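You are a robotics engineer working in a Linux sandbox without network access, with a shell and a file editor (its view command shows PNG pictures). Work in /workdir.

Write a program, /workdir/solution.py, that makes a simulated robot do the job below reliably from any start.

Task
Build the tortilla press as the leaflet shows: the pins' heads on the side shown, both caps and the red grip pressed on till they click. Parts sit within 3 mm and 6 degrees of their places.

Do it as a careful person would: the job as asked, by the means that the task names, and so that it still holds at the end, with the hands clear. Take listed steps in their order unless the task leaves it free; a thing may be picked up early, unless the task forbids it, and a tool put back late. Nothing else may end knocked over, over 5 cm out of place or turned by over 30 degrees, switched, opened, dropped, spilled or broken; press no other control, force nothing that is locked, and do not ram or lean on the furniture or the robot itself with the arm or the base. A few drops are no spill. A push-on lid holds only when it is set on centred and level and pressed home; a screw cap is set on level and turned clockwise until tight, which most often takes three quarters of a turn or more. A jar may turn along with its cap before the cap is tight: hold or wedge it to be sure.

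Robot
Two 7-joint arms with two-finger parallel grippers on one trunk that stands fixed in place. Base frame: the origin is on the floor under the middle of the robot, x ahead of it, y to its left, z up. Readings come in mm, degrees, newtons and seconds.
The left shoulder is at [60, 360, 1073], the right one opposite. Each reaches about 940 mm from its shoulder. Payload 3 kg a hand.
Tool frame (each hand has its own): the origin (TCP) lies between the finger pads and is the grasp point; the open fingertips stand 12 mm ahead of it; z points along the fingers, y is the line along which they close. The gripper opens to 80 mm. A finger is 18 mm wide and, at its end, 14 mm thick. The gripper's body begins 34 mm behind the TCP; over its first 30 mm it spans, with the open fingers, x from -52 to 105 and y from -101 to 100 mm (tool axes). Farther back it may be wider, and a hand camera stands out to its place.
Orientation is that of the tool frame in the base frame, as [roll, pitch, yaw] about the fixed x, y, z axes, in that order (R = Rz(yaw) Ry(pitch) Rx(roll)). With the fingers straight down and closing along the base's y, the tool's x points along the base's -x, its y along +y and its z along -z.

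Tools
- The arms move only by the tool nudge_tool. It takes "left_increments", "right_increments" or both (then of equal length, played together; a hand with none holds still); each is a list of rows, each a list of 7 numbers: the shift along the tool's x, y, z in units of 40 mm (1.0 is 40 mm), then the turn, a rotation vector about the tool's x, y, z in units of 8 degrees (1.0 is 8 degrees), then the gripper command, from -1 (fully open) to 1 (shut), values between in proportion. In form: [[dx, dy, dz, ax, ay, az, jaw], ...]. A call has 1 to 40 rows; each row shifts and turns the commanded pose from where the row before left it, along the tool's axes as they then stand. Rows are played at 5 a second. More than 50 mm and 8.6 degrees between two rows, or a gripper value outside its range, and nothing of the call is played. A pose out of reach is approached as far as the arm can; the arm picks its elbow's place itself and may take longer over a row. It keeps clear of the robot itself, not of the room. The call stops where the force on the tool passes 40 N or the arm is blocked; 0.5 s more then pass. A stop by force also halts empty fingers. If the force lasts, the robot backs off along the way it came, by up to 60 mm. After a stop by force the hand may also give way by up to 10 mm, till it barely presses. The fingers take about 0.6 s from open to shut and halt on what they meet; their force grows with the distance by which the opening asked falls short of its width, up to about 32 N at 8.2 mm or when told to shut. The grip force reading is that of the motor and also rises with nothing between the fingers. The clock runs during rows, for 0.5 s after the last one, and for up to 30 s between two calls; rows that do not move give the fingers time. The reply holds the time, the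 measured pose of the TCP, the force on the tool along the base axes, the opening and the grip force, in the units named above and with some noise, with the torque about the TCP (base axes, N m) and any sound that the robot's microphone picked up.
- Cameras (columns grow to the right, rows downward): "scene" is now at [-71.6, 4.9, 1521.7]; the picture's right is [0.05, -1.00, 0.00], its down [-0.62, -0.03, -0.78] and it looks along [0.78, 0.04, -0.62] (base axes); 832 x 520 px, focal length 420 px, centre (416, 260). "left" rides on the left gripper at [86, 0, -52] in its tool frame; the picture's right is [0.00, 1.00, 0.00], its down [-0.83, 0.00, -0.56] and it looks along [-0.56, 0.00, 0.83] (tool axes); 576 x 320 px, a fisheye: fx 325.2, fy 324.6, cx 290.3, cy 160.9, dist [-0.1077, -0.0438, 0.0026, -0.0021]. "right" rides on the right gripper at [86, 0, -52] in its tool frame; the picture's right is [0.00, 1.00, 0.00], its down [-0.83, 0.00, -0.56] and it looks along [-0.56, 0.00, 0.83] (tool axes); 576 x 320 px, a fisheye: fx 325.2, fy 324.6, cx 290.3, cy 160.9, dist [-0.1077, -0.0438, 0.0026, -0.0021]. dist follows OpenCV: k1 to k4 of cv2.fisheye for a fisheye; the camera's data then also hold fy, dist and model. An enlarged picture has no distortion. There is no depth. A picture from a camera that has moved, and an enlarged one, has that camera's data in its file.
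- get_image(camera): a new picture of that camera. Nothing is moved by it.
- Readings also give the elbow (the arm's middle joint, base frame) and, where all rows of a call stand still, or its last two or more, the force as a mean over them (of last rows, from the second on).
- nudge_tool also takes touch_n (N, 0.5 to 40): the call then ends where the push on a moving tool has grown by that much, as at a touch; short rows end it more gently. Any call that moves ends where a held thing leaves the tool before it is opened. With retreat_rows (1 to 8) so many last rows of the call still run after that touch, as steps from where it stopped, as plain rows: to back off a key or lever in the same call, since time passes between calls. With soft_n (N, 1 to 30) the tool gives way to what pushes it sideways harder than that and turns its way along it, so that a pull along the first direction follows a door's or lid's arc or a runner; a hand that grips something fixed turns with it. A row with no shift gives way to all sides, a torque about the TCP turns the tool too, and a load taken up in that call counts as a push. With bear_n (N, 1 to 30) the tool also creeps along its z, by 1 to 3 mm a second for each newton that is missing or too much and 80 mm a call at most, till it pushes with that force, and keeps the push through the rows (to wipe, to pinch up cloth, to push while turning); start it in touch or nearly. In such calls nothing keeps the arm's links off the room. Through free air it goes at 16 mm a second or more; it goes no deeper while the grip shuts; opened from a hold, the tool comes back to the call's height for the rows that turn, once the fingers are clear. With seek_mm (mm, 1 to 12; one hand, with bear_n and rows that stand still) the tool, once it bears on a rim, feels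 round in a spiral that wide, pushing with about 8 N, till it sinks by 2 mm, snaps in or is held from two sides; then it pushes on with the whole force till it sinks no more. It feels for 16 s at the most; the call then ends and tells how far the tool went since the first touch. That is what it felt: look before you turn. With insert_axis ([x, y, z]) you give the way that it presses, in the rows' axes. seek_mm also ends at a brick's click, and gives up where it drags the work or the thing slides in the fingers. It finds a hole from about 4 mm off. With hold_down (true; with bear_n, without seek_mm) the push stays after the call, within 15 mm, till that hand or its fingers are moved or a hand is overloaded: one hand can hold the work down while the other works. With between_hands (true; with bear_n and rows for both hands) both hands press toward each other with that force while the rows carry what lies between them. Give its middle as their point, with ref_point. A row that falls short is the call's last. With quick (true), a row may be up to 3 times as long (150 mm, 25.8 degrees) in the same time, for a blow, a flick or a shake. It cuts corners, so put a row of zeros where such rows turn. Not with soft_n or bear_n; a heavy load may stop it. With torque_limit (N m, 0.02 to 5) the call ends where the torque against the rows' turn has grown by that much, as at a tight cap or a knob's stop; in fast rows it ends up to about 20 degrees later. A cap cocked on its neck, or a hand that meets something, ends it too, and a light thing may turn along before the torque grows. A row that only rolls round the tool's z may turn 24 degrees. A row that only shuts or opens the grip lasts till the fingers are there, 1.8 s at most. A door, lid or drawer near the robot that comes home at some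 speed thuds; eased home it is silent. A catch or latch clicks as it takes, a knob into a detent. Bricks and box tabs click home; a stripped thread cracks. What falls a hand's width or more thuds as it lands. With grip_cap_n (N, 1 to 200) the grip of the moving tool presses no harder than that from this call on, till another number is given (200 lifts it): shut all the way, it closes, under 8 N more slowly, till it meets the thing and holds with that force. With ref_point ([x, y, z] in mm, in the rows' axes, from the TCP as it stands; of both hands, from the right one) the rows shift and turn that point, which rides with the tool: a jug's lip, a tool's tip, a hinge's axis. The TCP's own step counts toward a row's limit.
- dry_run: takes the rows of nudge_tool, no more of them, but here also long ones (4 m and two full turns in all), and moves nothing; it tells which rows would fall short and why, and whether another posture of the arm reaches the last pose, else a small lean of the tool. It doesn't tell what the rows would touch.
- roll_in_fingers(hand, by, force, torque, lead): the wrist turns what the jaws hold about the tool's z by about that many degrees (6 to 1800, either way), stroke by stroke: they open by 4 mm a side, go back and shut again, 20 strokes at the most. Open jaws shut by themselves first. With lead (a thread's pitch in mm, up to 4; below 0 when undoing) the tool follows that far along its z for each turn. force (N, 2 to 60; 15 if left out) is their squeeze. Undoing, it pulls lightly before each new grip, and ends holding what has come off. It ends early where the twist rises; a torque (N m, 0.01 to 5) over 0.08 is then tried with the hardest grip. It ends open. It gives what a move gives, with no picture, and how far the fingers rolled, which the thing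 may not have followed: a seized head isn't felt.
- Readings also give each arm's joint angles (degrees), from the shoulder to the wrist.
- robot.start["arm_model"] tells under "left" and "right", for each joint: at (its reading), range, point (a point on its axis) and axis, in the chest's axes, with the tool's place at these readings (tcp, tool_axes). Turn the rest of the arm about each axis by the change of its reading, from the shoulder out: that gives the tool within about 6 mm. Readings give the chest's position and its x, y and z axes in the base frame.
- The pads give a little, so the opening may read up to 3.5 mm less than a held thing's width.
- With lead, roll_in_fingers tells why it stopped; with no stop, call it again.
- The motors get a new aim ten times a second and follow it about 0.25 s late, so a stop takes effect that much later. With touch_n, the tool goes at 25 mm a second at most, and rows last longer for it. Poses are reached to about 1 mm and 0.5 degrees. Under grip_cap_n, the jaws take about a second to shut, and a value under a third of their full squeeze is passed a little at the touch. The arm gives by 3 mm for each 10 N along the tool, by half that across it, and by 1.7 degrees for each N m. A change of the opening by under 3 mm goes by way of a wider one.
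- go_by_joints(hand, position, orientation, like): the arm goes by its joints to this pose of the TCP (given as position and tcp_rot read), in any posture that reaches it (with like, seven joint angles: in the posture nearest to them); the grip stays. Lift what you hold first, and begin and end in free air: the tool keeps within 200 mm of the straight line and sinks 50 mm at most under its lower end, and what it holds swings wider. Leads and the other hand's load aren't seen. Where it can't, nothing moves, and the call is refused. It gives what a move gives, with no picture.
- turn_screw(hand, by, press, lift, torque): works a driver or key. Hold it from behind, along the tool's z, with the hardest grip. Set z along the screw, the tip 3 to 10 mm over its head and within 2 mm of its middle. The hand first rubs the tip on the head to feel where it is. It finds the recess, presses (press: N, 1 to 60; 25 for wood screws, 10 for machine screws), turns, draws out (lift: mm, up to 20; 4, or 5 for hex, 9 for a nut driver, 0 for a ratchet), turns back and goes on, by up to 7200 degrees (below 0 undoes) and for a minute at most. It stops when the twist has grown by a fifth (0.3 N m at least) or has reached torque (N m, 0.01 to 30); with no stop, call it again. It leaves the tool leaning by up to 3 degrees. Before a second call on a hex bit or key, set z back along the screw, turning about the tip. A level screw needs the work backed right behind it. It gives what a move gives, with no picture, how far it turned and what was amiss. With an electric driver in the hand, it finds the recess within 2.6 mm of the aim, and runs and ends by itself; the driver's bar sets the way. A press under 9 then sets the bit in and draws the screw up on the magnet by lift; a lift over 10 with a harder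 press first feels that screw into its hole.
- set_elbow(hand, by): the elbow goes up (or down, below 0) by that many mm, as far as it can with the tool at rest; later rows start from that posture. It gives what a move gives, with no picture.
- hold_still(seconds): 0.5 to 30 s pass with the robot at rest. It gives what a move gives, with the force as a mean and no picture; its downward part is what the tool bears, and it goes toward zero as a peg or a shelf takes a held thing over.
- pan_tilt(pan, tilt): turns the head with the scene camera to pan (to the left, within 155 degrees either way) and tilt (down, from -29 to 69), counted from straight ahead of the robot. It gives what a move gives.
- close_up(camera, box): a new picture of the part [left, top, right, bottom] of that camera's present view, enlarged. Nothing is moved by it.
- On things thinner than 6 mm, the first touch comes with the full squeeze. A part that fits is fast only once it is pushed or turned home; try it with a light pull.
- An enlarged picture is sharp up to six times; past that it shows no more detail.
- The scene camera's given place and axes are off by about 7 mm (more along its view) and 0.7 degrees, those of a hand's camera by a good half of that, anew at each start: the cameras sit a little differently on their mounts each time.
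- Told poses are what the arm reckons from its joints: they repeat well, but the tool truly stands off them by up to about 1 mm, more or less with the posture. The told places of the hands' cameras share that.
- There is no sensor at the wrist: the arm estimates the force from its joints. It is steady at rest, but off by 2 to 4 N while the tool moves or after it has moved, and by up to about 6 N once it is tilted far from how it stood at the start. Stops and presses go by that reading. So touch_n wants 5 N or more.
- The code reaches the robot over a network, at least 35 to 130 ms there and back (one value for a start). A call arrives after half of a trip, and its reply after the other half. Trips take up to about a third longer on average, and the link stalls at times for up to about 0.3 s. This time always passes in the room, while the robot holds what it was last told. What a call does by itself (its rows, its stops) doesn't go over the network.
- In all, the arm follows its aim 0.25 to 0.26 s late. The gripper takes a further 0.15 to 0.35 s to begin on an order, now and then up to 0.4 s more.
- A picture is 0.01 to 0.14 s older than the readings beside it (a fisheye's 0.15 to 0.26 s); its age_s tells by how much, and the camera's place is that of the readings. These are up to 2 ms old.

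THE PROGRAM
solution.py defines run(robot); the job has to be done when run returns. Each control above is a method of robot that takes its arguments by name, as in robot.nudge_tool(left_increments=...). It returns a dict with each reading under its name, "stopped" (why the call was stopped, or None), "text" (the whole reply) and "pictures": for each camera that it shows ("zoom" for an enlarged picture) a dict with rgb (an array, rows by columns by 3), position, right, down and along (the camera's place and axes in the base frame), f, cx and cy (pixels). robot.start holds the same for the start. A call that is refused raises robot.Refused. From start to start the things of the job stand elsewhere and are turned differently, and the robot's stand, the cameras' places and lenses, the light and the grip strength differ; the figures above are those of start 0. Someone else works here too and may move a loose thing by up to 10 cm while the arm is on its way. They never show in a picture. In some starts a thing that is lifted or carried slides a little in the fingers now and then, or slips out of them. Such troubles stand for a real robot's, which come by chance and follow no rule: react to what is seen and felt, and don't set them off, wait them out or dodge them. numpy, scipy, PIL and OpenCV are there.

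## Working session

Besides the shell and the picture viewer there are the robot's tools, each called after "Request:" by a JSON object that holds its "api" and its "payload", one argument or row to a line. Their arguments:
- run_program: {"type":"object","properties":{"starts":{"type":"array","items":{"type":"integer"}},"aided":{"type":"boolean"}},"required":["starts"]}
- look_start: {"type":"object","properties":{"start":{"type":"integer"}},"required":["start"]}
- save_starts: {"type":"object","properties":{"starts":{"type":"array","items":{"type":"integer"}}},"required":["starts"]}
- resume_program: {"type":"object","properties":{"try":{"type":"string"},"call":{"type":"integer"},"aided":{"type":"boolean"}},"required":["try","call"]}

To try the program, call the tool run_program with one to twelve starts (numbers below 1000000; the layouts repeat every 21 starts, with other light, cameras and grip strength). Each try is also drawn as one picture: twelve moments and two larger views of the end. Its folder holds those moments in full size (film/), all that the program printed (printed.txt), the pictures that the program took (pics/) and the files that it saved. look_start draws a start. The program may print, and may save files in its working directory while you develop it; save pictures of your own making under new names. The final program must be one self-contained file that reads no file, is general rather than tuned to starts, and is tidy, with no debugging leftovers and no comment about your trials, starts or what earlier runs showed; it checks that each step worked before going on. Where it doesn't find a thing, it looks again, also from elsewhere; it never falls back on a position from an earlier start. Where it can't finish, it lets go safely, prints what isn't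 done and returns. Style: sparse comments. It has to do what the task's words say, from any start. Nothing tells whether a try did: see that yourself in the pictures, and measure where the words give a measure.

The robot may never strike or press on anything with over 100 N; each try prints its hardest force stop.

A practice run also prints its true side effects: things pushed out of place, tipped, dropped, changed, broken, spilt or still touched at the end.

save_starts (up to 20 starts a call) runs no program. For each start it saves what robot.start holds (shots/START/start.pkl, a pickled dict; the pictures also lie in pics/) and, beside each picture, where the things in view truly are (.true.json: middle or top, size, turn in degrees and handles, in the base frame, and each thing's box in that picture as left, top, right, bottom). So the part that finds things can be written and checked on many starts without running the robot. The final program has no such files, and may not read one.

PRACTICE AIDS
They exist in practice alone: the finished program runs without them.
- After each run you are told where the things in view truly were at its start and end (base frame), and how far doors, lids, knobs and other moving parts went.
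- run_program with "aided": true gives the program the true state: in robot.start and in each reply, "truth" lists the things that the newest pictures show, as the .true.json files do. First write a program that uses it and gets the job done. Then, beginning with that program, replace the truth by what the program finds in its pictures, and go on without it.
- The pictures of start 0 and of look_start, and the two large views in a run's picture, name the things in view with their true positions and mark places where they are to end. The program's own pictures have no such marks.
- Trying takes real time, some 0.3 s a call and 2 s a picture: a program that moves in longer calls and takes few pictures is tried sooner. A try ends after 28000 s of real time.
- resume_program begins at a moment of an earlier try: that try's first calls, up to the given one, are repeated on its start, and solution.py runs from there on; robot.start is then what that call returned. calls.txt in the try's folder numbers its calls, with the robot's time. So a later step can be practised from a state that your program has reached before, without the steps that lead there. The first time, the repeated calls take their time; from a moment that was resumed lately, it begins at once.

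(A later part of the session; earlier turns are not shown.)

```bash
cd /workdir; sed -n 520,1000p solution.py
```

```text
            'block': [usual, frame((0, 0, 20), rot(Y * 90)), frame((0, 0, 28), rot(X * 90))],
            'lever': [usual, frame((0, 0, 16), rot(X * 90))]}.get(kind, [usual])


def camera_pose(picture):
    axes = Rotation.from_matrix(np.c_[picture['right'], picture['down'], picture['along']]).as_matrix()
    return frame(picture['position'], axes)


class Room:
    """What is known of the counter and the things on it."""

    def __init__(self):
        kinds = ['leaflet', 'base', 'plate', 'block', 'lever', 'grip', 'rest', 'cap', 'cap', 'pin', 'pin']
        self.things = [Thing(kind) for kind in kinds]
        self.leaflet, self.base, self.plate, _, _, _, self.rest = self.things[:7]
        self.top, self.front, self.right = COUNTER_HEIGHT, None, None
        self.misses = []

    def known(self, *but):
        return [t for t in self.things if t.local is not None and t not in but]

    def others(self, thing):
        return [t for t in self.known(thing) if t.carrier is not thing]

    def floor_at(self, x, y):
        """The height of what lies under a point: the counter, the base or the plate on it."""
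        slabs = [t for t in (self.base, self.plate) if t.local is not None
                 and t.shape.solids[0].distance(apply(inv(t.pose), [[x, y, t.pose[2, 3] + 10]]))[0] < 0]
        return max([self.top] + [t.pose[2, 3] + t.shape.solids[0].hi[2] for t in slabs])

    def cover(self, thing, riders_only=False):
        """What may hide a thing, for any pose that it is tried in."""
        def shapes(T):
            return [(t.shape, T @ t.local if t.carrier is thing else t.pose) for t in self.known(thing)
                    if t.carrier is thing or not riders_only]
        return shapes

    def find_counter(self, shot):
        """The front edge is the long line that has the widest blank stretch behind it; it ends at the right corner."""
        xs, ys = np.arange(330, 1000, 2.0), np.arange(550, -800, -2.0)
        strength = cv2.dilate(edge_maps(shot.from_above(shot.rgb, xs, ys, self.top))[4], np.ones((3, 1)))
        strength *= shot.inside(shot.project(grid(xs, ys, [self.top]))).reshape(strength.shape)
        rows, columns = np.indices(strength.shape, np.float32)
        sheared = np.array([shot.sample(strength, np.dstack([columns, rows + slope * ys / 2]))
                            for slope in np.linspace(-0.06, 0.06, 31)])
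        lines = np.percentile(sheared[..., ys > -300], 25, axis=2)
        marked = np.r_[np.flatnonzero(lines.max(0) > 0.25), len(xs)]
        if len(marked) < 2 or np.diff(marked).max() < 100:
            raise Setback('the edge of the counter is not in view')
        last = marked[np.diff(marked).argmax()]
        near = slice(max(last - 5, 0), last + 1)
        slope, row = np.unravel_index(sheared[:, near][..., ys > -300].mean(2).argmax(), lines[:, near].shape)
        line = sheared[slope, near][row]
        self.front, self.right = xs[near][row], ys[np.where(ys > -200, 0, line - 0.2).cumsum().argmax()]
        if self.right < ys[-1] + 80:
            raise Setback('the end of the counter is not in view')

    def settle(self, shots, thing, T, reach, slack=1.0):
        """Fits the pose of a thing that lies on something; slack is how well its height is known."""
        tilt = 2.5 if thing.kind == 'pin' else 0.3
        return fit(shots, thing.shape, T, (10, 10, slack, tilt, tilt, 5), reach, cover=self.cover(thing))

    def match(self, shot, thing, guess, reach, turn, slack=1.0):
        """The best pose near a guess, and a merit from 0 to 1."""
        shape = thing.shape
        step = max(min(shape.radius / 9, 4.5) * (1 if reach > 12 else 0.6), 1.5 / shot.scale(guess[None, :3, 3]))
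        yaws = spread(turn, min(np.degrees(1.3 * step / shape.radius), 8))
        shifts = grid(spread(reach, step), spread(reach, step), [0])
        found = search(shot, shape, [turned(guess, Z * a) for a in yaws], shifts, step,
                       self.cover(thing, turn > 20))
        best = guess, 0
        for score, T in found:
            if score > 0.8 * found[0][0]:
                T, support = self.settle([shot], thing, T, step, slack)
                best = max(best, (T, np.sqrt(score * support)), key=lambda b: b[1])
        return best

    def spots(self, shot, thing, z, count=4):
        """Where the picture has the colour of a thing, apart from the things that are accounted for."""
        free = np.ones(shot.rgb.shape[:2], np.float32)
        for other in self.others(thing):
            for solid in other.shape.solids:
                outline = cv2.convexHull(shot.project(apply(other.pose, solid.edges[:, 0])).astype(np.int32))
                if solid.colour in (None, TINTS[thing.kind]) or thing.kind == 'pin':
                    cv2.fillConvexPoly(free, outline, 0)
        xs, ys = self.front + np.arange(0, COUNTER_DEPTH, 2.0), np.arange(self.right, 900, 2.0)
        view = shot.from_above(shot.rgb, xs, ys, z)
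        heat = likeness(chroma(view) - shot.grey, TINTS[thing.kind])
        heat *= shot.from_above(cv2.erode(free, np.ones((7, 7)), borderValue=0), xs, ys, z)
        edgy = np.max(edge_maps(view), 0)
        heat *= edgy if thing.kind == 'pin' else np.minimum(cv2.GaussianBlur(edgy, (0, 0), 12) * 25, 1)
        heat = cv2.GaussianBlur(heat, (0, 0), thing.shape.radius / 5, borderType=cv2.BORDER_CONSTANT)
        for _ in range(count):
            i, j = np.unravel_index(heat.argmax(), heat.shape)
            yield xs[i], ys[j]
            cv2.circle(heat, (int(j), int(i)), int(thing.shape.radius / 2.5 + 4), 0, -1)

    def is_free(self, thing, T):
        if apply(T, thing.shape.centre)[0] > self.front + COUNTER_DEPTH:
            return False
        return all(t.shape.distance(apply(inv(t.pose) @ T, thing.shape.skin)).min() > -7
                   and norm(t.pose[:3, 3] - T[:3, 3]) > 16 for t in self.others(thing))

    def guesses(self, shot, thing):
        """Poses to start from when a thing could be anywhere, each with how far to shift and turn it."""
        if thing.kind == 'leaflet':
            for y in range(0, 800, 160):
                yield level(self.front + 285, y, self.top), 90, 4
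            return
        if thing.kind == 'pin' and self.rest.local is not None:
            for slot in PIN_SLOTS:
                yield self.rest.pose @ slot, 6, 4
        for stance in stances(thing.kind):
            height = apply(stance, thing.shape.centre)[2] if thing.shape.radius < 100 else 25
            for x, y in self.spots(shot, thing, self.top + height):
                yield level(x, y, self.top) @ stance, 0.35 * thing.shape.radius + 9, 180
        if thing.kind in ('cap', 'pin', 'block', 'grip'):
            for slab, stance in itertools.product((self.plate, self.base), stances(thing.kind)):
                if slab.local is not None:
                    z = slab.pose[2, 3] + slab.shape.solids[0].hi[2]
                    for x, y in self.spots(shot, thing, z + stance[2, 3]):
                        if abs(self.floor_at(x, y) - z) < 1:
                            yield level(x, y, z) @ stance, 0.35 * thing.shape.radius + 9, 180

    def find(self, shot, thing, slack, close=False):
        """Looks for a thing all over a picture; from afar, not where a closer look has missed it twice."""
        best, before = (None, 0.45), thing.local
        misses = np.reshape([p for kind, p in self.misses if kind == thing.kind and not close], (-1, 3))
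        thing.local = None
        if thing is self.rest and not any(t.kind == 'pin' for t in self.known()):
            thing.shape = SHAPES['full rest']
        for guess, reach, turn in self.guesses(shot, thing):
            T, merit = self.match(shot, thing, guess, reach, turn, slack)
            if merit > best[1] and self.is_free(thing, T) and (norm(misses - T[:3, 3], axis=1) < 10).sum() < 2:
                best = T, merit
            if best[1] > (0.55 if thing.kind == 'pin' else 0.68):
                break
        thing.shape = SHAPES[thing.kind]
        thing.local = before if best[0] is None and thing in (self.base, self.leaflet) else best[0]
        return best[0] is not None

    def survey(self, shot, slack=0.25):
        """Confirms where the loose things were, and looks all over the counter for those that are not there."""
        loose = [t for t in self.things if t.carrier is None]
        lost = [t for t in loose if t.local is None]
        for thing in [t for t in loose if t not in lost]:
            T, merit = self.match(shot, thing, thing.pose, 8, 3, slack)
            if merit < 0.52 or sum(k == thing.kind and norm(p - T[:3, 3]) < 10 for k, p in self.misses) > 1:
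                lost.append(thing)
            elif apart(T, thing.pose)[0] > 8:
                thing.pose = T
        for thing in lost:
            if thing not in (self.base, self.leaflet):
                thing.local = None
        for thing in sorted(lost, key=self.things.index):
            self.find(shot, thing, slack)

    def rest_under(self, pin):
        """The pose of the rest as a pin in one of its slots has it; None if the pin lies elsewhere."""
        poses = (level(*pin.pose[:2, 3], self.top + slot[2, 3], yaw_of(pin.pose)) @ inv(slot) for slot in PIN_SLOTS)
        return next((T for T in poses if self.rest.local is not None and max(apart(T, self.rest.pose)) < 10), None)

    def on_rest(self):
        return [t for t in self.known() if t.kind == 'pin' and self.rest_under(t) is not None]

    def register(self, shot, seen):
        """The error in the pose of the scene camera, from where its picture puts the base and where that truly is."""
        T, _ = fit([shot], self.base.shape, seen, (6, 6, 9, 0.6, 0.6, 0.6), 2, shot.pose[:3, :3],
                   self.base.pose, shot.pose[:3, 3], self.cover(self.base))
        return inv(shot.pose) @ self.base.pose @ inv(T) @ shot.pose


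# ---------------------------------------------------------------- the arms and cameras

MOUNT = frame((86.1, 0, -51.6), rot(Y * -34.208) @ rot(Z * 90))
DOWN = np.diag([1.0, -1, -1])


def hull_points(x0, x1, y0, y1, z0, z1, step, padding):
    points = grid(*[np.linspace(a, b, int(np.ceil((b - a) / step)) + 1) for a, b in ((x0, x1), (y0, y1), (z0, z1))])
    points = points[((points == points.min(0)) | (points == points.max(0))).any(1)]
    return np.c_[points, np.full(len(points), padding)]


# Boxes round the hand in the tool frame, each with a spacing for points on it and the room that these are to keep.
HAND_BOXES = [(-22, 22, -101, 101, -60, -34, 9, 2), (-32, 32, -101, 101, -100, -60, 16, 4),
              (-52, -30, -17, 17, -90, -34, 9, 2), (74, 111, -14, 14, -85, -48, 9, 4),
              (32, 74, -9, 9, -110, -68, 12, 3), (-50, 50, -50, 50, -280, -100, 30, 8)]
FINGER_BOXES = [(-9, 9, 0, 14, -6, 9, 4, 0.7), (-6, 6, 0, 13, 11, 12, 4, 0.7),
                (-10, 10, 10, 21, -14, -13, 5, 1), (-10, 10, 13, 27, -33, -21, 6, 1)]
PALM, FINGER = (np.vstack([hull_points(*box) for box in boxes]) for boxes in (HAND_BOXES, FINGER_BOXES))
HAND, KNUCKLE = (Shape([Solid(rect(*box[:4]), 2, *box[4:6]) for box in HAND_BOXES[:n]], step=50) for n in (6, 1))


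def hand_points(opening):
    finger = FINGER + [0, opening / 2, 0, 0]
    return np.vstack([PALM, finger, finger * [1, -1, 1, 1]])


def pointing(heading, tilt=0, lean=0):
    """Fingers down with the camera toward a heading; tilt lowers the camera, lean turns about the heading."""
    return rot(Z * heading) @ rot(X * lean) @ rot(Y * tilt) @ DOWN


HEAD_POSES = [(7, 36), (0, 40), (13, 33)]
PARKING = {1: frame((400, 480, 1270), pointing(130)), -1: frame((400, -275, 1270), pointing(230))}


class Arm:
    """One arm: its readings, its kinematics and its camera."""

    def __init__(self, side, start):
        self.side, self.sign = side, 1 if side == 'left' else -1
        model, chest = start['arm_model'][side], frame(start['chest position'], np.array(start['chest axes']).T)
        self.zero, self.limits = np.array(model['at']), np.array(model['range'])
        self.hubs, self.axes = apply(chest, model['point']), unit(np.array(model['axis']) @ chest[:3, :3].T)
        self.tool = chest @ frame(model['tcp'], Rotation.from_matrix(np.array(model['tool_axes']).T).as_matrix())
        self.roll_sense = np.sign(self.axes[6] @ self.tool[:3, 2])
        self.lens = start['pictures'][side]
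        self.mount, self.grey = MOUNT, grey_of(self.lens['rgb'])
        self.size = np.array(self.lens['rgb'].shape[1::-1])
        self.asked, self.load, self.width = 80, None, None
        self.read(start)

    def read(self, reply):
        def value(name):
            return np.array(reply[f'{self.side}_{name}'], float)
        self.pose = frame(value('position'), Rotation.from_euler('xyz', value('tcp_rot'), degrees=True).as_matrix())
        self.joints, self.force = value('joint angles'), value('contact_force')
        self.opening = float(value('gripper_width'))

    def forward(self, joints):
        turns = rot(self.axes * (joints - self.zero)[:, None])
        R, p, axes, hubs = np.eye(3), np.zeros(3), np.zeros((7, 3)), np.zeros((7, 3))
        for i in range(7):
            axes[i], hubs[i] = R @ self.axes[i], R @ self.hubs[i] + p
            R = R @ turns[i]
            p = hubs[i] - R @ self.hubs[i]
        return frame(p, R) @ self.tool, axes, hubs

    def correction(self, joints, goal, swivel=None):
        """The least change of the joints toward a pose, and how far off it is; swivel is for the third joint."""
        T, axes, hubs = self.forward(joints)
        pull, twist = (0, 0) if swivel is None else (50, np.radians(swivel - joints[2]))
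        error = np.r_[goal[:3, 3] - T[:3, 3], 200 * np.radians(turn_of(goal @ inv(T))), pull * twist]
        J = np.vstack([np.cross(axes, T[:3, 3] - hubs).T, 200 * axes.T, pull * np.eye(7)[2]])
        step = np.degrees(np.linalg.solve(J.T @ J + 20 * np.eye(7), J.T @ error))
        return step * min(1, 25 / (abs(step).max() + 1e-9)), norm(error)

    def spare(self, joints):
        return np.minimum(joints - self.limits[:, 0], self.limits[:, 1] - joints).min()

    def posture(self, goal, inward=0):
        """Joint angles for a pose, with the elbow up or swung inward by some degrees; None if it is out of reach."""
        out = goal[:3, 3] - self.hubs[0]
        if norm(out) > 920:
            return None
        joints = np.array([-self.sign * np.degrees(np.arctan2(out[1], out[0])), 25, 0, 80, 0, 90, 0])
        joints[6] = self.roll_sense * turn_of(inv(self.forward(joints)[0]) @ goal)[2]
        for _ in range(16):
            step, error = self.correction(joints, goal, -inward)
            if error < 1:
                joints[6] = wrap(joints[6] - self.limits[6].mean()) + self.limits[6].mean()
                return joints if self.spare(joints) > 9 and joints[3] > 36 else None
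            joints = joints + step
            joints[3] = max(joints[3], 30)
        return None

    def track(self, joints, path):
        """The postures that the arm takes along a path."""
        postures = []
        for T in path:
            for _ in range(3):
                joints = joints + self.correction(joints, T)[0]
            postures.append(joints)
        return postures

    def elbow(self, joints):
        return self.forward(joints)[2][3]

    def links(self, joints):
        """Balls round the elbow and the forearm."""
        _, axes, hubs = self.forward(joints)
        along = hubs[4] + np.outer(np.linspace(0, 1, 6), axes[4] * (axes[4] @ (hubs[3] - hubs[4])))
        return np.c_[np.vstack([along, hubs[3] + 55 * axes[3], hubs[3] - 55 * axes[3]]), np.full(8, 60)]

    def leg(self, start, end, stride, like=None):
        """Poses along a straight line; a long roll goes the way round that the wrist allows in the end posture."""
        tip = swing(start[:3, 2], end[:3, 2])
        roll = turn_of(start[:3, :3].T @ rot(-tip) @ end[:3, :3])[2]
        like = self.posture(end) if like is None and abs(roll) > 20 else like
        if like is not None:
            a = self.posture(start) if apart(start, self.pose)[1] > 5 else None
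            wanted = self.roll_sense * (like - (self.joints if a is None else a))[6]
            roll = wanted + wrap(roll - wanted)
        shift = end[:3, 3] - start[:3, 3]
        n = int(max(1, np.ceil(max(norm(shift) / stride, np.hypot(norm(tip), roll) / 7))))
        shares = np.cumsum([0.4] + [1] * n + [0.4]) / (n + 0.8) if n > 2 else np.arange(1, n + 1) / n
        return [frame(start[:3, 3] + s * shift, rot(s * tip) @ start[:3, :3] @ rot(Z * s * roll)) for s in shares]

    def rows(self, poses):
        steps = [inv(a) @ b for a, b in zip([self.pose] + poses, poses)]
        return [[*map(float, s[:3, 3] / 40), *map(float, turn_of(s) / 8), 1 - self.asked / 40] for s in steps]

    def pixels(self, points):
        """Where points lie in the fisheye picture."""
        lens, q = self.lens, apply(inv(self.pose @ self.mount), points)
        angle = np.minimum(np.arctan2(norm(q[:, :2], axis=1), q[:, 2]), 1.1)
        radius = angle * (1 + sum(k * angle ** (2 * i + 2) for i, k in enumerate(lens['dist'])))
        return unit(q[:, :2]) * radius[:, None] * [lens['f'], lens['fy']] + [lens['cx'], lens['cy']]

    def sees(self, point):
        return np.all(abs(self.pixels([point]) - self.size / 2) < self.size / 2)

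    def box(self, points, widest):
        """The part of the picture that holds these points."""
        pixels = self.pixels(points)
        lo, hi = np.clip(pixels.min(0) - 6, 0, self.size), np.clip(pixels.max(0) + 6, 0, self.size)
        half = np.minimum(np.clip((hi - lo).max(), 90, widest), self.size) / 2
        middle = np.clip((lo + hi) / 2, half, self.size - half)
        return [int(v) for v in np.r_[middle - half, middle + half]]


class Body:
    """The calls to the robot."""

    def __init__(self, robot):
        self.robot = robot
        self.left, self.right = self.arms = [Arm(side, robot.start) for side in ('left', 'right')]
        self.scene, self.scene_error, self.clicks = robot.start['pictures']['scene'], np.eye(4), 0

    def other(self, arm):
        return self.left if arm is self.right else self.right

    def call(self, name, **arguments):
        try:
            reply = getattr(self.robot, name)(**arguments)
        except self.robot.Refused as refusal:
            raise Setback(f'{name} was refused: {refusal}') from None
        if 'left_position' in reply:
            for arm in self.arms:
                arm.read(reply)
        heard = reply['text'].partition('heard:')[2].partition('\n')[0]
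        self.clicks += ('snap' in heard or 'click' in heard) - ('pop' in heard)
        return reply

    def play(self, paths, pause=0, **options):
        """Plays a path for each arm given; tells why it was stopped, if it was."""
        length = max(map(len, paths.values())) + pause
        rows = {arm: arm.rows(path + (path[-1:] or [arm.pose]) * (length - len(path))) for arm, path in paths.items()}
        for first in range(0, length, 40):
            chunk = {f'{arm.side}_increments': rows[arm][first:first + 40] for arm in rows}
            if stopped := self.call('nudge_tool', **chunk, **options)['stopped']:
                return stopped
        return None

    def follow(self, arm, path):
        stopped = self.play({arm: path}, 1)
        distance, angle = apart(arm.pose, path[-1])
        if stopped or distance > 12 or angle > 4:
            raise Setback(f'the {arm.side} hand did not get to its place ({stopped})')

    def go(self, arm, goal, stride=25):
        self.follow(arm, arm.leg(arm.pose, goal, stride))

    def trim(self, arm, goal, within=0.6):
        for _ in range(3):
            if np.all(np.array(apart(arm.pose, goal)) < (within, 0.7 * within)):
                break
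            self.go(arm, goal, 10)

    def feel(self, arm, goal, force=8, stride=5):
        """Goes straight toward a pose and stops at a touch; tells whether it touched."""
        return bool(self.play({arm: arm.leg(arm.pose, goal, stride)}, touch_n=force))

    def swing_elbow(self, arm, joints):
        """Takes another posture with the hand in the same pose, if there is a way."""
        turn = Rotation.from_matrix(arm.pose[:3, :3]).as_euler('xyz', degrees=True)
        with contextlib.suppress(Setback):
            self.call('go_by_joints', hand=arm.side, position=arm.pose[:3, 3].tolist(), orientation=turn.tolist(),
                      like=joints.tolist())

    def set_jaws(self, arm, opening):
        arm.asked = float(opening)
        self.play({arm: []}, 3)

    def shut(self, arm, opening=0):
        """Closes the fingers gently, then squeezes."""
        arm.asked = float(opening)
        self.play({arm: []}, 1, grip_cap_n=12)
        self.play({arm: []}, 3, grip_cap_n=200)

    def zoom(self, camera, box):
        return self.call('close_up', camera=camera, box=box)['pictures']['zoom']

    def shoot(self, arm, points, widest=np.inf):
        picture = self.zoom(arm.side, arm.box(points, widest))
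        return Shot(picture['rgb'], picture['f'], (picture['cx'] - 0.5, picture['cy'] - 0.5), arm.pose @ arm.mount,
                    arm.grey, [(finger_shape(arm.opening), arm.pose), (KNUCKLE, arm.pose)])

    def shoot_scene(self, points):
        whole, size = self.scene, np.array(self.scene['rgb'].shape[1::-1])
        q = apply(inv(camera_pose(whole) @ self.scene_error), points)
        pixels = whole['f'] * q[:, :2] / q[:, 2:] + [whole['cx'], whole['cy']]
        half = size * np.clip(((np.ptp(pixels, axis=0) + 8) / size).max(), 1 / 6, 1) / 2
        middle = np.clip((pixels.min(0) + pixels.max(0)) / 2, half, size - half)
        picture = self.zoom('scene', [int(v) for v in np.r_[middle - half, middle + half]])
        hands = [(shape, arm.pose) for arm in self.arms for shape in (HAND, finger_shape(arm.opening))]
        return Shot(picture['rgb'], picture['f'], (picture['cx'] - 0.5, picture['cy'] - 0.5),
                    camera_pose(picture) @ self.scene_error, grey_of(whole['rgb']), hands)

    def calibrate(self, arm):
        """Finds how the camera sits on the hand from where it sees the finger pads."""
        best = 0
        for opening in (80, 68, 56):
            if opening != arm.asked:
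                self.set_jaws(arm, opening)
            fingers = finger_shape(arm.opening)
            shot = self.shoot(arm, apply(arm.pose, grid([-14, 14], [-1, 1], [-6, 12]) * [1, arm.opening / 2 + 22, 1]))
            shot.pose, shot.screen = MOUNT, []
            (_, T), = search(shot, fingers, [np.eye(4)], grid(*[spread(11, 1)] * 3), 1)
            T, support = fit([shot], fingers, T, (4, 4, 4, 0.4, 0.3, 0.4), 1, prior=np.eye(4))
            if support > best:
                best, arm.mount = support, inv(T) @ MOUNT
            if best > 0.75:
                break

    def panorama(self, ahead):
        """The scene picture with enlarged tiles set in along the counter."""
        self.scene = whole = self.call('get_image', camera='scene')['pictures']['scene']
        height, width = whole['rgb'].shape[:2]
        rgb = cv2.resize(whole['rgb'], None, fx=3, fy=3, interpolation=cv2.INTER_CUBIC).astype(np.float32)
        f, centre, pose = 3 * whole['f'], 3 * np.array([whole['cx'], whole['cy']]) - 0.5, camera_pose(whole)
        for left, y in ((24, 650), (264, 100), (504, -400)):
            q = apply(inv(pose), [ahead, y, COUNTER_HEIGHT + 20])
            top = int(np.clip(whole['cy'] + whole['f'] * q[1] / q[2] - 85, 0, height - 170))
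            tile = self.zoom('scene', [left, top, left + 272, top + 170])
            scale = f / tile['f']
            warp = np.c_[scale * np.eye(2), centre - scale * (np.array([tile['cx'], tile['cy']]) - 0.5)]
            fade = np.pad(np.ones(np.array(tile['rgb'].shape[:2]) - 40, np.float32), 20, 'linear_ramp')
            fade, tile = (cv2.warpAffine(image, warp, (3 * width, 3 * height)) for image in (fade, tile['rgb']))
            gain = np.median((rgb[fade > 0.99][::9] + 1) / (tile[fade > 0.99][::9] + 1.0), 0)
            rgb += fade[..., None] * (tile * gain.astype(np.float32) - rgb)
        return Shot(np.clip(rgb, 0, 255).astype(np.uint8), f, centre, pose @ self.scene_error, grey_of(whole['rgb']))


# ---------------------------------------------------------------- choosing grasps and ways

# Where a part may be held: the point, the axis that the fingers close along (None: any across a round part),
# the width, and how far ahead of the TCP the point may lie.
DEEP, ANY, TIPS = (2, 3.5, 5, 6.5), (2, 4, 6.5, 9, 11), (6, 7, 8)
SHAFT = 8
HOLDS = {
    'plate': [((7, 0, 30.5), Y, 32, DEEP)],
    'block': [((0, 0, 0), Y, 56, ANY), ((0, 0, 0), X, 40, ANY), ((0, 0, 0), Z, 30, ANY)],
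    'lever': [((-5, 0, 0), Y, 32, ANY), ((-35, 0, 0), Y, 32, ANY), ((30, 0, 0), Y, 32, ANY), ((0, 0, 0), Z, 22, ANY)],
    'grip': [((-5, 0, 0), None, 28, DEEP)],
    'cap': [((-3, 0, 0), None, 22, DEEP)],
    'pin': [((-42, 0, 0), None, 22, DEEP), ((4, 0, 0), None, SHAFT, TIPS), ((37, 0, 0), None, SHAFT, TIPS)],
    'rest': [((4, y, 13), X, 40, ANY) for y in (-51, 51)],
}
# In the leaflet's order: where each part belongs on the base, the way that it goes in, and from how far.
SEATS = {
    'plate': (frame((-17.9, 0, 32.6)), -Z, 86),
    'low pin': (level(-109.2, -2.7, 62.6, 90), Y, 84),
    'low cap': (level(-109.2, 43.6, 62.3, -90), -Y, 18),
    'block': (frame((53.8, 0, 67.8)), -Z, 20),
    'lever': (frame((-10.8, 0, 94)), -Z, 34),
    'high pin': (level(105.2, -2.7, 94, 90), Y, 84),
    'high cap': (level(105.2, 43.6, 93.7, -90), -Y, 18),
    'grip': (frame((-152.3, 0, 94)), X, 35),
}
UNDER = {'block': 'plate', 'grip': 'lever'}
HINGES = {'plate': np.array([-109.2, 0, 62.6]), 'lever': np.array([105.2, 0, 94])}
PRESSED = ('low cap', 'high cap', 'grip')
AIM_OFF = {'lever': -2}
TOLERANCE = (3, 6)
TILTS = (0, 6, -6, 12, -12, 18, -18, 25, 33, 42)
STEEPEST, TIPPING = 36, 31
BERTH, LONG_TURN, INLAND, EASY_REACH = 140, 40, 95, 770
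```

```bash
cd /workdir; sed -n 1000,1500p solution.py
```

```text
BERTH, LONG_TURN, INLAND, EASY_REACH = 140, 40, 95, 770
BASE_PLAY = (1.5, 1.5, 0.3, 0.1, 0.1, 0.3)
FLIPS = {'block': [rot(Z * 180), rot(X * 180), rot(Y * 180)], 'lever': [rot(X * 180)]}


def backed(T, distance):
    return T @ frame((0, 0, -distance))


class Grasp:
    def __init__(self, tool, thing, width):
        self.tool, self.width = tool, width
        self.held = inv(tool) @ thing.pose
        self.opening = min(width + (11 if thing.kind == 'pin' else 16), 80)
        self.back = 140 if thing.shape.radius > 100 else 75


class Planner:
    def __init__(self, room):
        self.room, self.caution = room, 2

    def gap(self, points, ignore=()):
        """The least room left between padded points and the counter, the walls and the things."""
        room, p, padding = self.room, points[:, :3], points[:, 3]
        free = np.minimum(np.maximum(p[:, 2] - room.top, room.front - 10 - p[:, 0]), room.front + 495 - p[:, 0])
        free = np.minimum(free, np.maximum(p[:, 1] - (room.right - 52), room.front - 220 - p[:, 0]))
        for thing in room.known(*ignore):
            T = thing.pose
            near = norm(p - apply(T, thing.shape.centre), axis=1) < thing.shape.radius + 40
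            if near.any():
                distance = thing.shape.distance(apply(inv(T), p[near])) - (10 if thing is room.leaflet else 0)
                free[near] = np.minimum(free[near], distance)
        return (free - padding).min()

    def hand_gap(self, tool, opening, load=None, ignore=()):
        points = hand_points(opening)
        if load is not None:
            points = np.vstack([points, np.c_[apply(load.local, load.shape.skin), np.zeros(len(load.shape.skin))]])
        return self.gap(np.c_[apply(tool, points[:, :3]), points[:, 3]], [load, *ignore])

    def link_gap(self, arm, joints):
        """The room that the elbow and the forearm keep from what stands to the right of the counter."""
        balls = arm.links(joints)
        out = balls[:, :2] * [-1, 1] + [self.room.front - 220, 45 - self.room.right]
        return (np.where(out.min(1) > 0, norm(out, axis=1), out.max(1)) - balls[:, 3]).min()

    def postures(self, arm, T):
        """The postures for a pose that keep the arm clear, the one with the highest elbow first."""
        for inward in (0, 15, 30, 45):
            if (joints := arm.posture(T, inward)) is None:
                return
            if self.link_gap(arm, joints) > (18 if arm.load else 25):
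                yield joints

    def reaches(self, arm, *poses):
        """Whether the arm gets to these poses. While a grasp is still to be chosen, some reach is kept in reserve."""
        for T in poses:
            if arm.sign * T[1, 3] < arm.sign * PARKING[-arm.sign][1, 3] + 100:
                return False
            joints = next(self.postures(arm, T), None)
            if joints is None or (joints[3] < 36 + 7 * self.caution and not arm.load):
                return False
        return True

    def fits(self, arm, tool, openings, ignore=()):
        least = -0.5 if arm.load else 0
        return self.reaches(arm, tool) and all(self.hand_gap(tool, o, ignore=ignore) > least for o in openings)

    def leeways(self, arm, postures):
        """How well postures keep from the furniture and from the ends of the joints' ranges, up to a score of 20."""
        return [min(self.link_gap(arm, joints), 4 * arm.spare(joints), 20) for joints in postures]

    def elbow_swing(self, arm, path, stops, ends):
        """At which stop on a path the arm had best change its posture, to which, and the leeway that it then has."""
        def free(a, b):
            between = (arm.forward(a + share * (b - a))[0] for share in (0.2, 0.5, 0.8))
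            return all(self.hand_gap(T, arm.opening, arm.load) > 18 for T in between)

        ahead = [arm.joints] + arm.track(arm.joints, path)
        before = self.leeways(arm, ahead)
        before = [20 if i <= stops[0] and v > min(before[0], 10) - 3 else v for i, v in enumerate(before)]
        awkward = ends and norm(arm.elbow(ahead[-1]) - arm.elbow(ends[0])) > 90
        best, needed = (0, None, min(before)), min(before) + (-1 if awkward else 6)
        for end in ends:
            if needed < 20:
                back = arm.track(end, path[::-1] + [arm.pose])[::-1]
                after = self.leeways(arm, back)
                for stop in stops:
                    leeway, joints = min(before[:stop + 1] + after[stop:]), back[stop]
                    if leeway > needed and abs(joints[1]) > 12 and abs(joints[2]) < 70 and free(ahead[stop], joints):
                        best, needed = (stop, joints, leeway), leeway
        return best

    def viewpoint(self, arm, point, distance):
        for tilt, heading in itertools.product((0, 12, 24), (180, 150, 210, 120, 240)):
            R = pointing(heading, tilt)
            tool = frame(point - R @ apply(MOUNT, Z * distance), R)
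            if self.reaches(arm, tool) and self.hand_gap(tool, 80) > 25:
                return tool
        return None

    def grasps(self, thing):
        """Ways to take a thing as it lies, the plainest first; each comes as a list of ever shallower grasps."""
        T, options = thing.pose, []
        liked = {'pin': 12, 'cap': 12}.get(thing.kind, 0)
        for rank, (point, axis, width, rises) in enumerate(HOLDS[thing.kind]):
            if axis is not None:
                closings = [T[:3, :3] @ axis] if abs(T[2, :3] @ axis) < 0.3 else []
            elif abs(T[2, 0]) < 0.5:
                closings = [unit(np.cross(Z, T[:3, 0]))]
            else:
                closings = [T[:3, :3] @ rot(X * a) @ Z for a in np.arange(0, 180, thing.shape.period)]
                point = X * np.sign(T[2, 0]) * (thing.shape.hi[0] - 7)
            leans = spread(24 if width == SHAFT else 8 if axis is None else 0, 4)
            for closing, side, tilt, lean in itertools.product(closings, (1, -1), TILTS, leans):
                heading = np.degrees(np.arctan2(-side * closing[0], side * closing[1]))
                facing = rot(Z * heading)[:, 0] @ T[:3, 0] > 0
                cost = 10 * rank + abs(tilt - liked) / 3 + abs(lean) + 5 * facing
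                options.append((cost, apply(T, point), width, rises, heading, tilt, lean))
        for _, point, width, rises, heading, tilt, lean in sorted(options, key=lambda o: o[0]):
            yield [Grasp(backed(frame(point, pointing(heading, tilt, lean)), rise), thing, width) for rise in rises]

    def grasp(self, arm, thing, usable):
        """The plainest grasp that is free, in reach and good for what comes next."""
        if norm(thing.pose[:3, 3] - arm.hubs[0]) > 950:
            return None
        for depths in self.grasps(thing):
            if usable(depths[-1]) and self.reaches(arm, depths[0].tool, backed(depths[-1].tool, 40)):
                free = (g for g in depths
                        if all(self.hand_gap(backed(g.tool, d), g.opening) > 0 for d in (0, 12, 30, 60)))
                if grasp := next(filter(usable, itertools.islice(free, 2)), None):
                    return grasp
        return None

    def seating(self, arm, thing, held, width, seat, on=None):
        """The pose of the hand when what it holds is home, or None if it can't bring it there."""
        if width == SHAFT:
            return None
        home, way, distance = SEATS[seat]
        base = self.room.base.pose if on is None else on
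        home, way = base @ home, base[:3, :3] @ way
        if thing.shape.period:
            tool = home @ inv(held)
            sideways = np.cross(Z, home[:3, 0])
            away = np.sign(sideways[0]) if thing.kind != 'grip' else 1
            lean = away * np.degrees(np.arctan2(tool[:3, 2] @ sideways, -tool[2, 2]))
            leans = (0, 10, -10) if thing.kind == 'grip' else (8, 16, 24, 32, 0)
            tools = [turned(tool, home[:3, 0] * away * (a - lean), home[:3, 3]) for a in leans]
        else:
            tools = [home @ frame(R=flip) @ inv(held) for flip in [np.eye(3)] + FLIPS.get(thing.kind, [])]
        if thing.kind == 'cap' and (tools[0][:3, 0] @ way > 0 or tools[0][:3, 2] @ way < -0.03):
            return None
        spare = 3 if thing.kind == 'pin' else 0
        for tool in tools:
            if (tool[2, 2] < -0.5 and self.fits(arm, shifted(tool, -way * spare), (width, width + 9), [thing])
                    and self.fits(arm, shifted(tool, -way * distance), (width,), [thing])):
                return tool
        return None

    def good_for(self, arm, thing, seat):
        """A test whether a grasp lets the hand bring a thing to a seat."""
        answers = {}

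        def usable(grasp):
            key = tuple(np.round(grasp.held[:3] * [20, 20, 20, 1]).ravel())
            if key not in answers:
                answers[key] = self.seating(arm, thing, grasp.held, grasp.width, seat) is not None
            return answers[key]
        return usable

    def places(self, thing, near, *arms):
        """Free poses for a thing on the counter; first those near a point, off the edge and in easy reach."""
        room, stance = self.room, stances(thing.kind)[0]

        def cost(spot):
            stretch = max(0, *(norm(spot - arm.hubs[0, :2]) - EASY_REACH for arm in arms))
            return norm(spot - near[:2]) + 3 * max(0, room.front + INLAND - spot[0]) + 8 * stretch

        for x, y in sorted(grid(room.front + np.arange(45, 240, 25), np.arange(-400, 600, 25)), key=cost):
            for yaw in (0, -45, -90, 45, 90, 135, -135, 180):
                T = level(x, y, room.top, yaw) @ stance
                points = apply(T, thing.shape.skin)
                if points[:, 0].min() > room.front + 22 and points[:, 1].min() > room.right + 30 and all(
                        t.shape.distance(apply(inv(t.pose), points)).min() > 24 for t in room.known(thing)):
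                    yield T

    def layings(self, thing, held, width, place):
        """Poses of the hand that leave a thing in a place. One that was standing is let go on an edge, to tip over."""
        def steepest(flips, count):
            return sorted((flat @ frame(R=flip) @ inv(held) for flip in flips), key=lambda T: T[2, 2])[:count]

        flat, period = level(*place[:3, 3], yaw_of(place)), thing.shape.period
        if period:
            tools = steepest(rot(np.outer(np.arange(0, 360, period), X)), 0 if width == SHAFT else 2)
            tools += steepest(rot(np.outer(np.arange(0, 360, 10), X)), 2)
        else:
            tools = steepest([np.eye(3)] + FLIPS.get(thing.kind, []), 2)
        for tool in tools:
            erect = swing(tool[:3, 2], -Z)
            if norm(erect) < STEEPEST + TIPPING:
                tool = turned(tool, unit(erect) * max(0, norm(erect) - STEEPEST), place[:3, 3])
                yield shifted(tool, Z * (self.room.top - apply(tool @ held, thing.shape.points)[:, 2].min()))

    def setting_down(self, arm, thing, held, width, place):
        return next((T for T in self.layings(thing, held, width, place) if self.reaches(arm, backed(T, 50))
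                     and self.fits(arm, shifted(T, Z), (width, width + 9), [thing])), None)

    def dropping(self, arm, place):
        """A pose of the hand that brings what it holds, however that lies, close above a place; or None."""
        points = np.vstack([hand_points(arm.width)[:, :3], apply(arm.load.local, arm.load.shape.skin)])
        for heading in (180, 90, 270, 0):
            R = pointing(heading)
            x, y, _ = place[:3, 3] - R @ arm.load.local[:3, 3]
            tool = frame((x, y, self.room.top + 2 - (points @ R[2]).min()), R)
            if self.reaches(arm, tool, backed(tool, 50)) and self.hand_gap(tool, min(80, arm.width + 12), arm.load) > 0:
                return tool
        return None

    def relay(self, giver, taker, thing, usable):
        """A grasp for one hand, and a place to leave the thing in, from where a hand gets a usable grasp."""
        home, lying = thing.pose, stances(thing.kind)[0]
        first = self.grasp(giver, thing, lambda g: list(self.layings(thing, g.held, g.width, lying)))
        thing.pose = lying
        hopeful = first and any(usable(depths[-1]) for depths in self.grasps(thing))
        thing.pose = home
        if not hopeful:
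            return None
        middle = np.array([self.room.front + INLAND, 250 * giver.sign if giver is taker else 0])
        places = (place for place in itertools.islice(self.places(thing, middle, giver, taker), 400)
                  if self.setting_down(giver, thing, first.held, first.width, place) is not None)
        return next((place for place in itertools.islice(places, 90)
                     if self.holds_at(thing, place, lambda: self.grasp(taker, thing, usable))), None)

    def holds_at(self, thing, place, test):
        """Whether a test would hold with the thing in another place, also if it ended up a little off."""
        home = thing.local
        for off in (self.caution, -self.caution):
            thing.pose = shifted(turned(place, Z * off), (X + Y) * off)
            if not (passed := test()):
                break
        thing.local = home
        return passed

    def tugs(self, arms, thing, fetchable):
        """Ways to draw a part to where it can be fetched: the hand, its pose on top of the part, and the shift."""
        room, home = self.room, thing.pose
        skin, middle = apply(home, thing.shape.skin), apply(home, thing.shape.centre)

        def clearance(shift):
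            return min([t.shape.distance(apply(inv(t.pose), skin[skin[:, 2] > middle[2] - 4] + shift)).min()
                        for t in room.known(thing)] + [(skin + shift)[:, 0].min() - room.front])

        shifts = [rot(Z * a) @ X * distance for a in range(0, 360, 30) for distance in (20, 40, 70, 110)]
        shifts = [v for v in shifts if abs(room.floor_at(*(middle + v)[:2]) - room.floor_at(*middle[:2])) < 1
                  and all(clearance(v * share) > min(clearance(0), 8) - 1 for share in (0.1, 0.25, 0.5, 0.75, 1))]
        for shift in sorted(shifts, key=lambda v: norm(v) / 6 - min(clearance(v), 60))[:12]:
            worth = self.holds_at(thing, shifted(home, shift), fetchable)
            for ahead, arm, heading in itertools.product((0, 5, 10) if worth else (), arms, (180, 135, 225, 90, 270)):
                tool = frame([*(middle + ahead * unit(shift))[:2], skin[:, 2].max() + 12], pointing(heading))
                if all(self.fits(arm, shifted(tool, v), [0], [thing]) for v in (Z * 70, 0, shift / 2, shift)):
                    yield arm, inv(home) @ tool, shift

    def within_reach(self, arm, T):
        inward = unit((arm.hubs[0] - T[:3, 3]) * [1, 1, 0])
        return next((U for U in (shifted(T, inward * d) for d in range(0, 160, 20))
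                     if arm.posture(U) is not None), T)

    def way(self, arm, goal, stride, then):
        """A path to a goal from where the hand can go on to another pose: in two parts, with a posture between them.

        The way to a pose that is near is straight; any other goes up, across and down, as low as is safe.
        A part is carried over the counter rather than along its edge.
        """
        start, opening, room = arm.pose, max(arm.opening, arm.asked), self.room
        beyond, ends = arm.leg(goal, then, 25), list(self.postures(arm, then))

        def gaps(path):
            return (self.hand_gap(T, opening, arm.load) for T in thinned(np.array(path), 24))

        def raised(T, height, back, aside):
            back = np.clip(T[0, 3] - room.front - (INLAND if arm.load else -100), 0, back)
            return self.within_reach(arm, shifted(T, [-back, -arm.sign * aside, max(0, room.top + height - T[2, 3])]))

        def inland(T):
            return self.within_reach(arm, shifted(T, X * max(0, room.front + INLAND - T[0, 3]))) if arm.load else T

        def leg(a, b, step=stride):
            return arm.leg(a, b, min(stride, step)) if apart(a, b)[0] > 1 else []

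        at_ends = min(gaps([start, goal]))
        if np.all(np.array(apart(start, goal)) < (130, 20)):
            path = arm.leg(start, goal, min(stride, 12))
            if all(g > min(at_ends - 1, 8) for g in gaps(arm.leg(start, goal, 6))) \
                    and min(self.leeways(arm, arm.track(arm.joints, path + beyond))) > 0:
                return [], None, path
        for aside, height, back in itertools.product((0, 120), (60, 90, 125, 160, 200, 250), (0, 90)):
            high = [raised(T, height, back, aside) for T in (start, goal)]
            a, b = map(inland, high)
            across = leg(high[0], a) + arm.leg(a, b, stride, ends[0] if ends else None) + leg(b, high[1])
            least = min(14, min(gaps(high)) - 1) if height > 160 else 14
            if all(g > least for g in gaps(across)):
                up, down = leg(start, high[0], 16), leg(high[1], goal, 16)
                if all(g > min(at_ends, 6 if aside else 0) - 1 for g in gaps([start] + up + down)):
                    path, stops = up + across + down, range(len(up), len(up + across) + 1)
                    stop, joints, leeway = self.elbow_swing(arm, path + beyond, stops, ends)
                    if leeway > 4:
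                        return path[:stop], joints, path[stop:]
        raise Setback(f'there is no free way for the {arm.side} hand')

    def slide_gap(self, path):
        """The least room that the base keeps from loose things on its way along these poses."""
        room, least = self.room, np.inf
        slab = room.base.shape.solids[0]
        rim = thinned(slab.edges[:, 0], 16)
        for thing in room.known(room.base):
            middle = apply(thing.pose, thing.shape.centre)
            for T in path:
                if thing.carrier is None and norm(T[:3, 3] - middle) < thing.shape.radius + 190:
                    least = min(least, slab.distance(apply(inv(T) @ thing.pose, thing.shape.skin)).min(),
                                thing.shape.distance(apply(inv(thing.pose) @ T, rim)).min())
        return least

    def slides(self, yaw, wanted_y):
        """Free ways to slide the base to the front of the counter and turn it to a yaw, the best first.

        A long turn is a stroke of its own, made on the spot where there is most room for it.
        """
        start = self.room.base.pose
        (x, y, z), now = start[:3, 3], yaw_of(start)
        front, by = self.room.front + BERTH, wrap(yaw - now + 90) - 90
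        margin = min(8, self.slide_gap([start]) - 2)

        def line(*stops):
            return [level(*(a[:2] + (b[:2] - a[:2]) * s), z, a[2] + (b[2] - a[2]) * s)
                    for a, b in zip(np.array(stops), np.array(stops)[1:])
                    for s in np.linspace(0, 1, int(max(norm(b[:2] - a[:2]) / 5, abs(b[2] - a[2]) / 2)) + 2)[1:]]

        def tightness(hub):
            gap = self.slide_gap([level(*hub, z, now + a) for a in np.linspace(0, by, 25)])
            return abs(hub[1] - y) / 50 - min(gap, 20) - 0.8 * hub[0]

        if abs(by) > LONG_TURN:
            hubs = sorted(grid(front + np.array([5, -3]), y + spread(100, 5)), key=tightness)[:8]
            routes = [[(*hub, now + np.sign(by) * LONG_TURN), (*hub, now + by)]
                      for hub in hubs[:3] if norm(hub - (x, y)) < 15]
            routes += [[*via, (*hub, now)] for hub in hubs for via in ([], [(hub[0], y, now)])]
        else:
            ends = sorted(wanted_y + spread(130, 10), key=lambda v: abs(v - wanted_y - 1))
            routes = ([*via, (front, end, now + by)] for end in ends if self.slide_gap([level(front, end, z, yaw)]) > 12
                      for via in ([], [(front, y, now + by)], [(x, end, now + by)]))
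        paths = (line((x, y, now), *route) for route in routes)
        return (path for path in paths if self.slide_gap(path[::3]) > margin)

    def base_holds(self, path):
        """Holds on the posts or on what is pinned to them, each with an opening and the part of a path it suits."""
        base = self.room.base
        turns = np.cumsum(wrap(np.diff([yaw_of(T) for T in [base.pose] + path])))
        pins = sum(t.kind == 'pin' and t.carrier is base for t in self.room.things)
        points = sorted([(-109.2, 0, 64), (105.2, 0, 82)], key=lambda p: apply(base.pose, p)[0])
        points += ([], [(-11, 0, 68)], [(40, 0, 97), (-50, 0, 97)])[pins]
        if abs(turns[-1]) > LONG_TURN:
            # A plain grip slips in a long turn. Set aslant, the fingers take the tall posts like a spanner.
            for heading in (180, 0):
                yield frame((105.2, 0, 82), pointing(heading - 51.5 * np.sign(turns[-1]))), 53, path
        for tilt, point, heading in itertools.product((0, 18), points, (180, 0)):
            yield frame(point, pointing(heading, tilt)), 0, path[:(abs(turns) <= LONG_TURN).sum()]

    def drag(self, arms, whole):
        """The hand, hold and opening that take the base farthest along a path, and that part of the path."""
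        base, best = self.room.base, (None, None, None, [])
        riders = [base] + [t for t in self.room.things if t.carrier is base]
        arms = sorted(arms, key=lambda a: norm(a.hubs[0] - whole[len(whole) // 2][:3, 3]))
        for (hold, opening, path), arm in itertools.product(self.base_holds(whole), arms):
            tool = base.pose @ hold
            if len(path) > len(best[3]) and self.fits(arm, tool, [80, 68 if opening else 80]) \
                    and self.fits(arm, backed(tool, 75), [80]):
                count, roll = 0, arm.posture(tool)[6]
                for index in [*range(4, len(path) - 1, 5), len(path) - 1]:
                    tool = path[index] @ hold
                    if not self.fits(arm, tool, [80], riders) or not self.reaches(arm, backed(tool, 50)):
                        break
                    roll, before = arm.posture(tool)[6], roll
                    if abs(roll - before) > 90:
                        break
                    count = index + 1
                if count > len(best[3]):
                    best = arm, hold, opening, path[:count]
        return best


# ---------------------------------------------------------------- looking at parts and moving them about

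class Worker:
    def __init__(self, robot):
        self.body, self.room = Body(robot), Room()
        self.plan, self.base = Planner(self.room), self.room.base
        self.left, self.right = self.body.arms
        self.ready = False

    def travel(self, arm, goal, then=None):
        first, joints, rest = self.plan.way(arm, goal, 22 if arm.load else 36, goal if then is None else then)
        if first:
            self.body.follow(arm, first)
        if joints is not None:
            self.body.swing_elbow(arm, joints)
            if any(self.plan.link_gap(arm, posture) < 4 for posture in arm.track(arm.joints, rest)):
                raise Setback(f'the {arm.side} elbow has no room')
        self.body.follow(arm, rest or [goal])
        self.check_load(arm)

    def check_load(self, arm):
        if arm.load and arm.opening < 0.7 * arm.width - 2:
            thing, arm.load = arm.load, None
            thing.carrier = thing.local = None
            raise Setback(f'the {thing.kind} has slipped out of the hand')

    def park(self, arm):
        goal = PARKING[arm.sign]
        if apart(arm.pose, goal)[0] > 20:
            self.travel(arm, goal)
        joints = arm.posture(goal)
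        if norm(arm.elbow(joints) - arm.elbow(arm.joints)) > 90:
            self.body.swing_elbow(arm, joints)

    def first_look(self, attempt):
        body, room = self.body, self.room
        for thing in room.things:
            thing.local = None
        for arm in body.arms:
            arm.asked = 80
        body.play({arm: arm.leg(arm.pose, PARKING[arm.sign], 36) for arm in body.arms}, 1)
        pan, tilt = HEAD_POSES[attempt % len(HEAD_POSES)]
        body.call('pan_tilt', pan=pan, tilt=tilt)
        for arm in body.arms:
            body.calibrate(arm)
        shot = body.panorama(750)
        room.find_counter(shot)
        for thing in (room.leaflet, self.base):
            if not room.find(shot, thing, 10):
                raise Setback(f'the {thing.kind} is not in view')
        seen = self.base.pose
        self.base.pose = level(*seen[:2, 3], room.top, yaw_of(seen))
        self.locate(self.base, slack=3)
        room.top = self.base.pose[2, 3]
        body.scene_error = room.register(shot, seen)
        shot.pose = shot.pose @ body.scene_error
        room.find_counter(shot)
        room.find(shot, room.leaflet, 2)
        room.survey(shot)
        self.ready = True

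    def overview(self):
        for arm in self.body.arms:
            self.park(arm)
        self.room.survey(self.body.panorama(self.room.front + 230))

    def look_about(self, kind):
        """Looks along the counter with the hands' cameras for a part that the head does not see."""
        room = self.room
        thing = next(t for t in room.things if t.kind == kind and t.local is None)
        for y in np.arange(room.right + 110, 750, 190):
            arm, middle = self.left if y > 50 else self.right, np.array([room.front + 170, y, room.top])
            if (goal := self.plan.viewpoint(arm, middle, 340)) is not None:
                self.park(self.body.other(arm))
                arm.asked = 80
                self.travel(arm, goal)
                if room.find(self.body.shoot(arm, middle + grid([-190, 190], [-170, 170], [0])), thing, 1, True):
                    return thing
        raise Setback(f'no {kind} is to be seen')

    def inspect(self, arm, thing, reach, slack=0.7):
        """Finds a loose thing near where it was, with the camera of a hand."""
        T = thing.pose
        shot = self.body.shoot(arm, apply(T, thing.shape.corners + np.sign(thing.shape.corners) * reach))
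        guesses = [T, T @ frame(R=rot(Z * 180))] if thing.kind in ('cap', 'grip') and reach > 8 else [T]
        T, merit = max((self.room.match(shot, thing, g, reach, reach, slack) for g in guesses), key=lambda m: m[1])
        if merit < 0.65 and reach > 8 and len(stances(thing.kind)) > 1:
            spot = level(*T[:2, 3], self.room.floor_at(*T[:2, 3]))
            others = (self.room.match(shot, thing, spot @ stance, reach, 180, slack) for stance in stances(thing.kind))
            T, merit = max([(T, merit), *others], key=lambda m: m[1] + 0.08 * (m[0] is T))
        if merit < 0.5:
            self.room.misses.append((thing.kind, thing.pose[:3, 3]))
            raise Setback(f'the {thing.kind} is not where it was')
        if thing.shape.radius > 100:
            ends = apply(T, thing.shape.centre + np.outer([-0.85, 0.85], X * thing.shape.hi[0]))
            details = [self.body.shoot(arm, cube(end, 36), 260) for end in ends if arm.sees(end)]
            T = self.room.settle([shot] + details, thing, T, 1.5, slack)[0]
        thing.pose = T
        if thing in self.room.on_rest():
            self.room.rest.pose = self.room.rest_under(thing)
        return shot

    def locate(self, thing, reach=25, slack=0.7, arm=None):
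        """Takes a hand's camera to a loose thing to find it more exactly."""
        arm = arm or (self.left if thing.pose[1, 3] > 0 else self.right)
        self.park(self.body.other(arm))
        goal = self.plan.viewpoint(arm, apply(thing.pose, thing.shape.centre) - (18, 0, 10), 260)
        if goal is None:
            raise Setback(f'the {thing.kind} is out of reach')
        arm.asked = 80
        self.travel(arm, goal)
```

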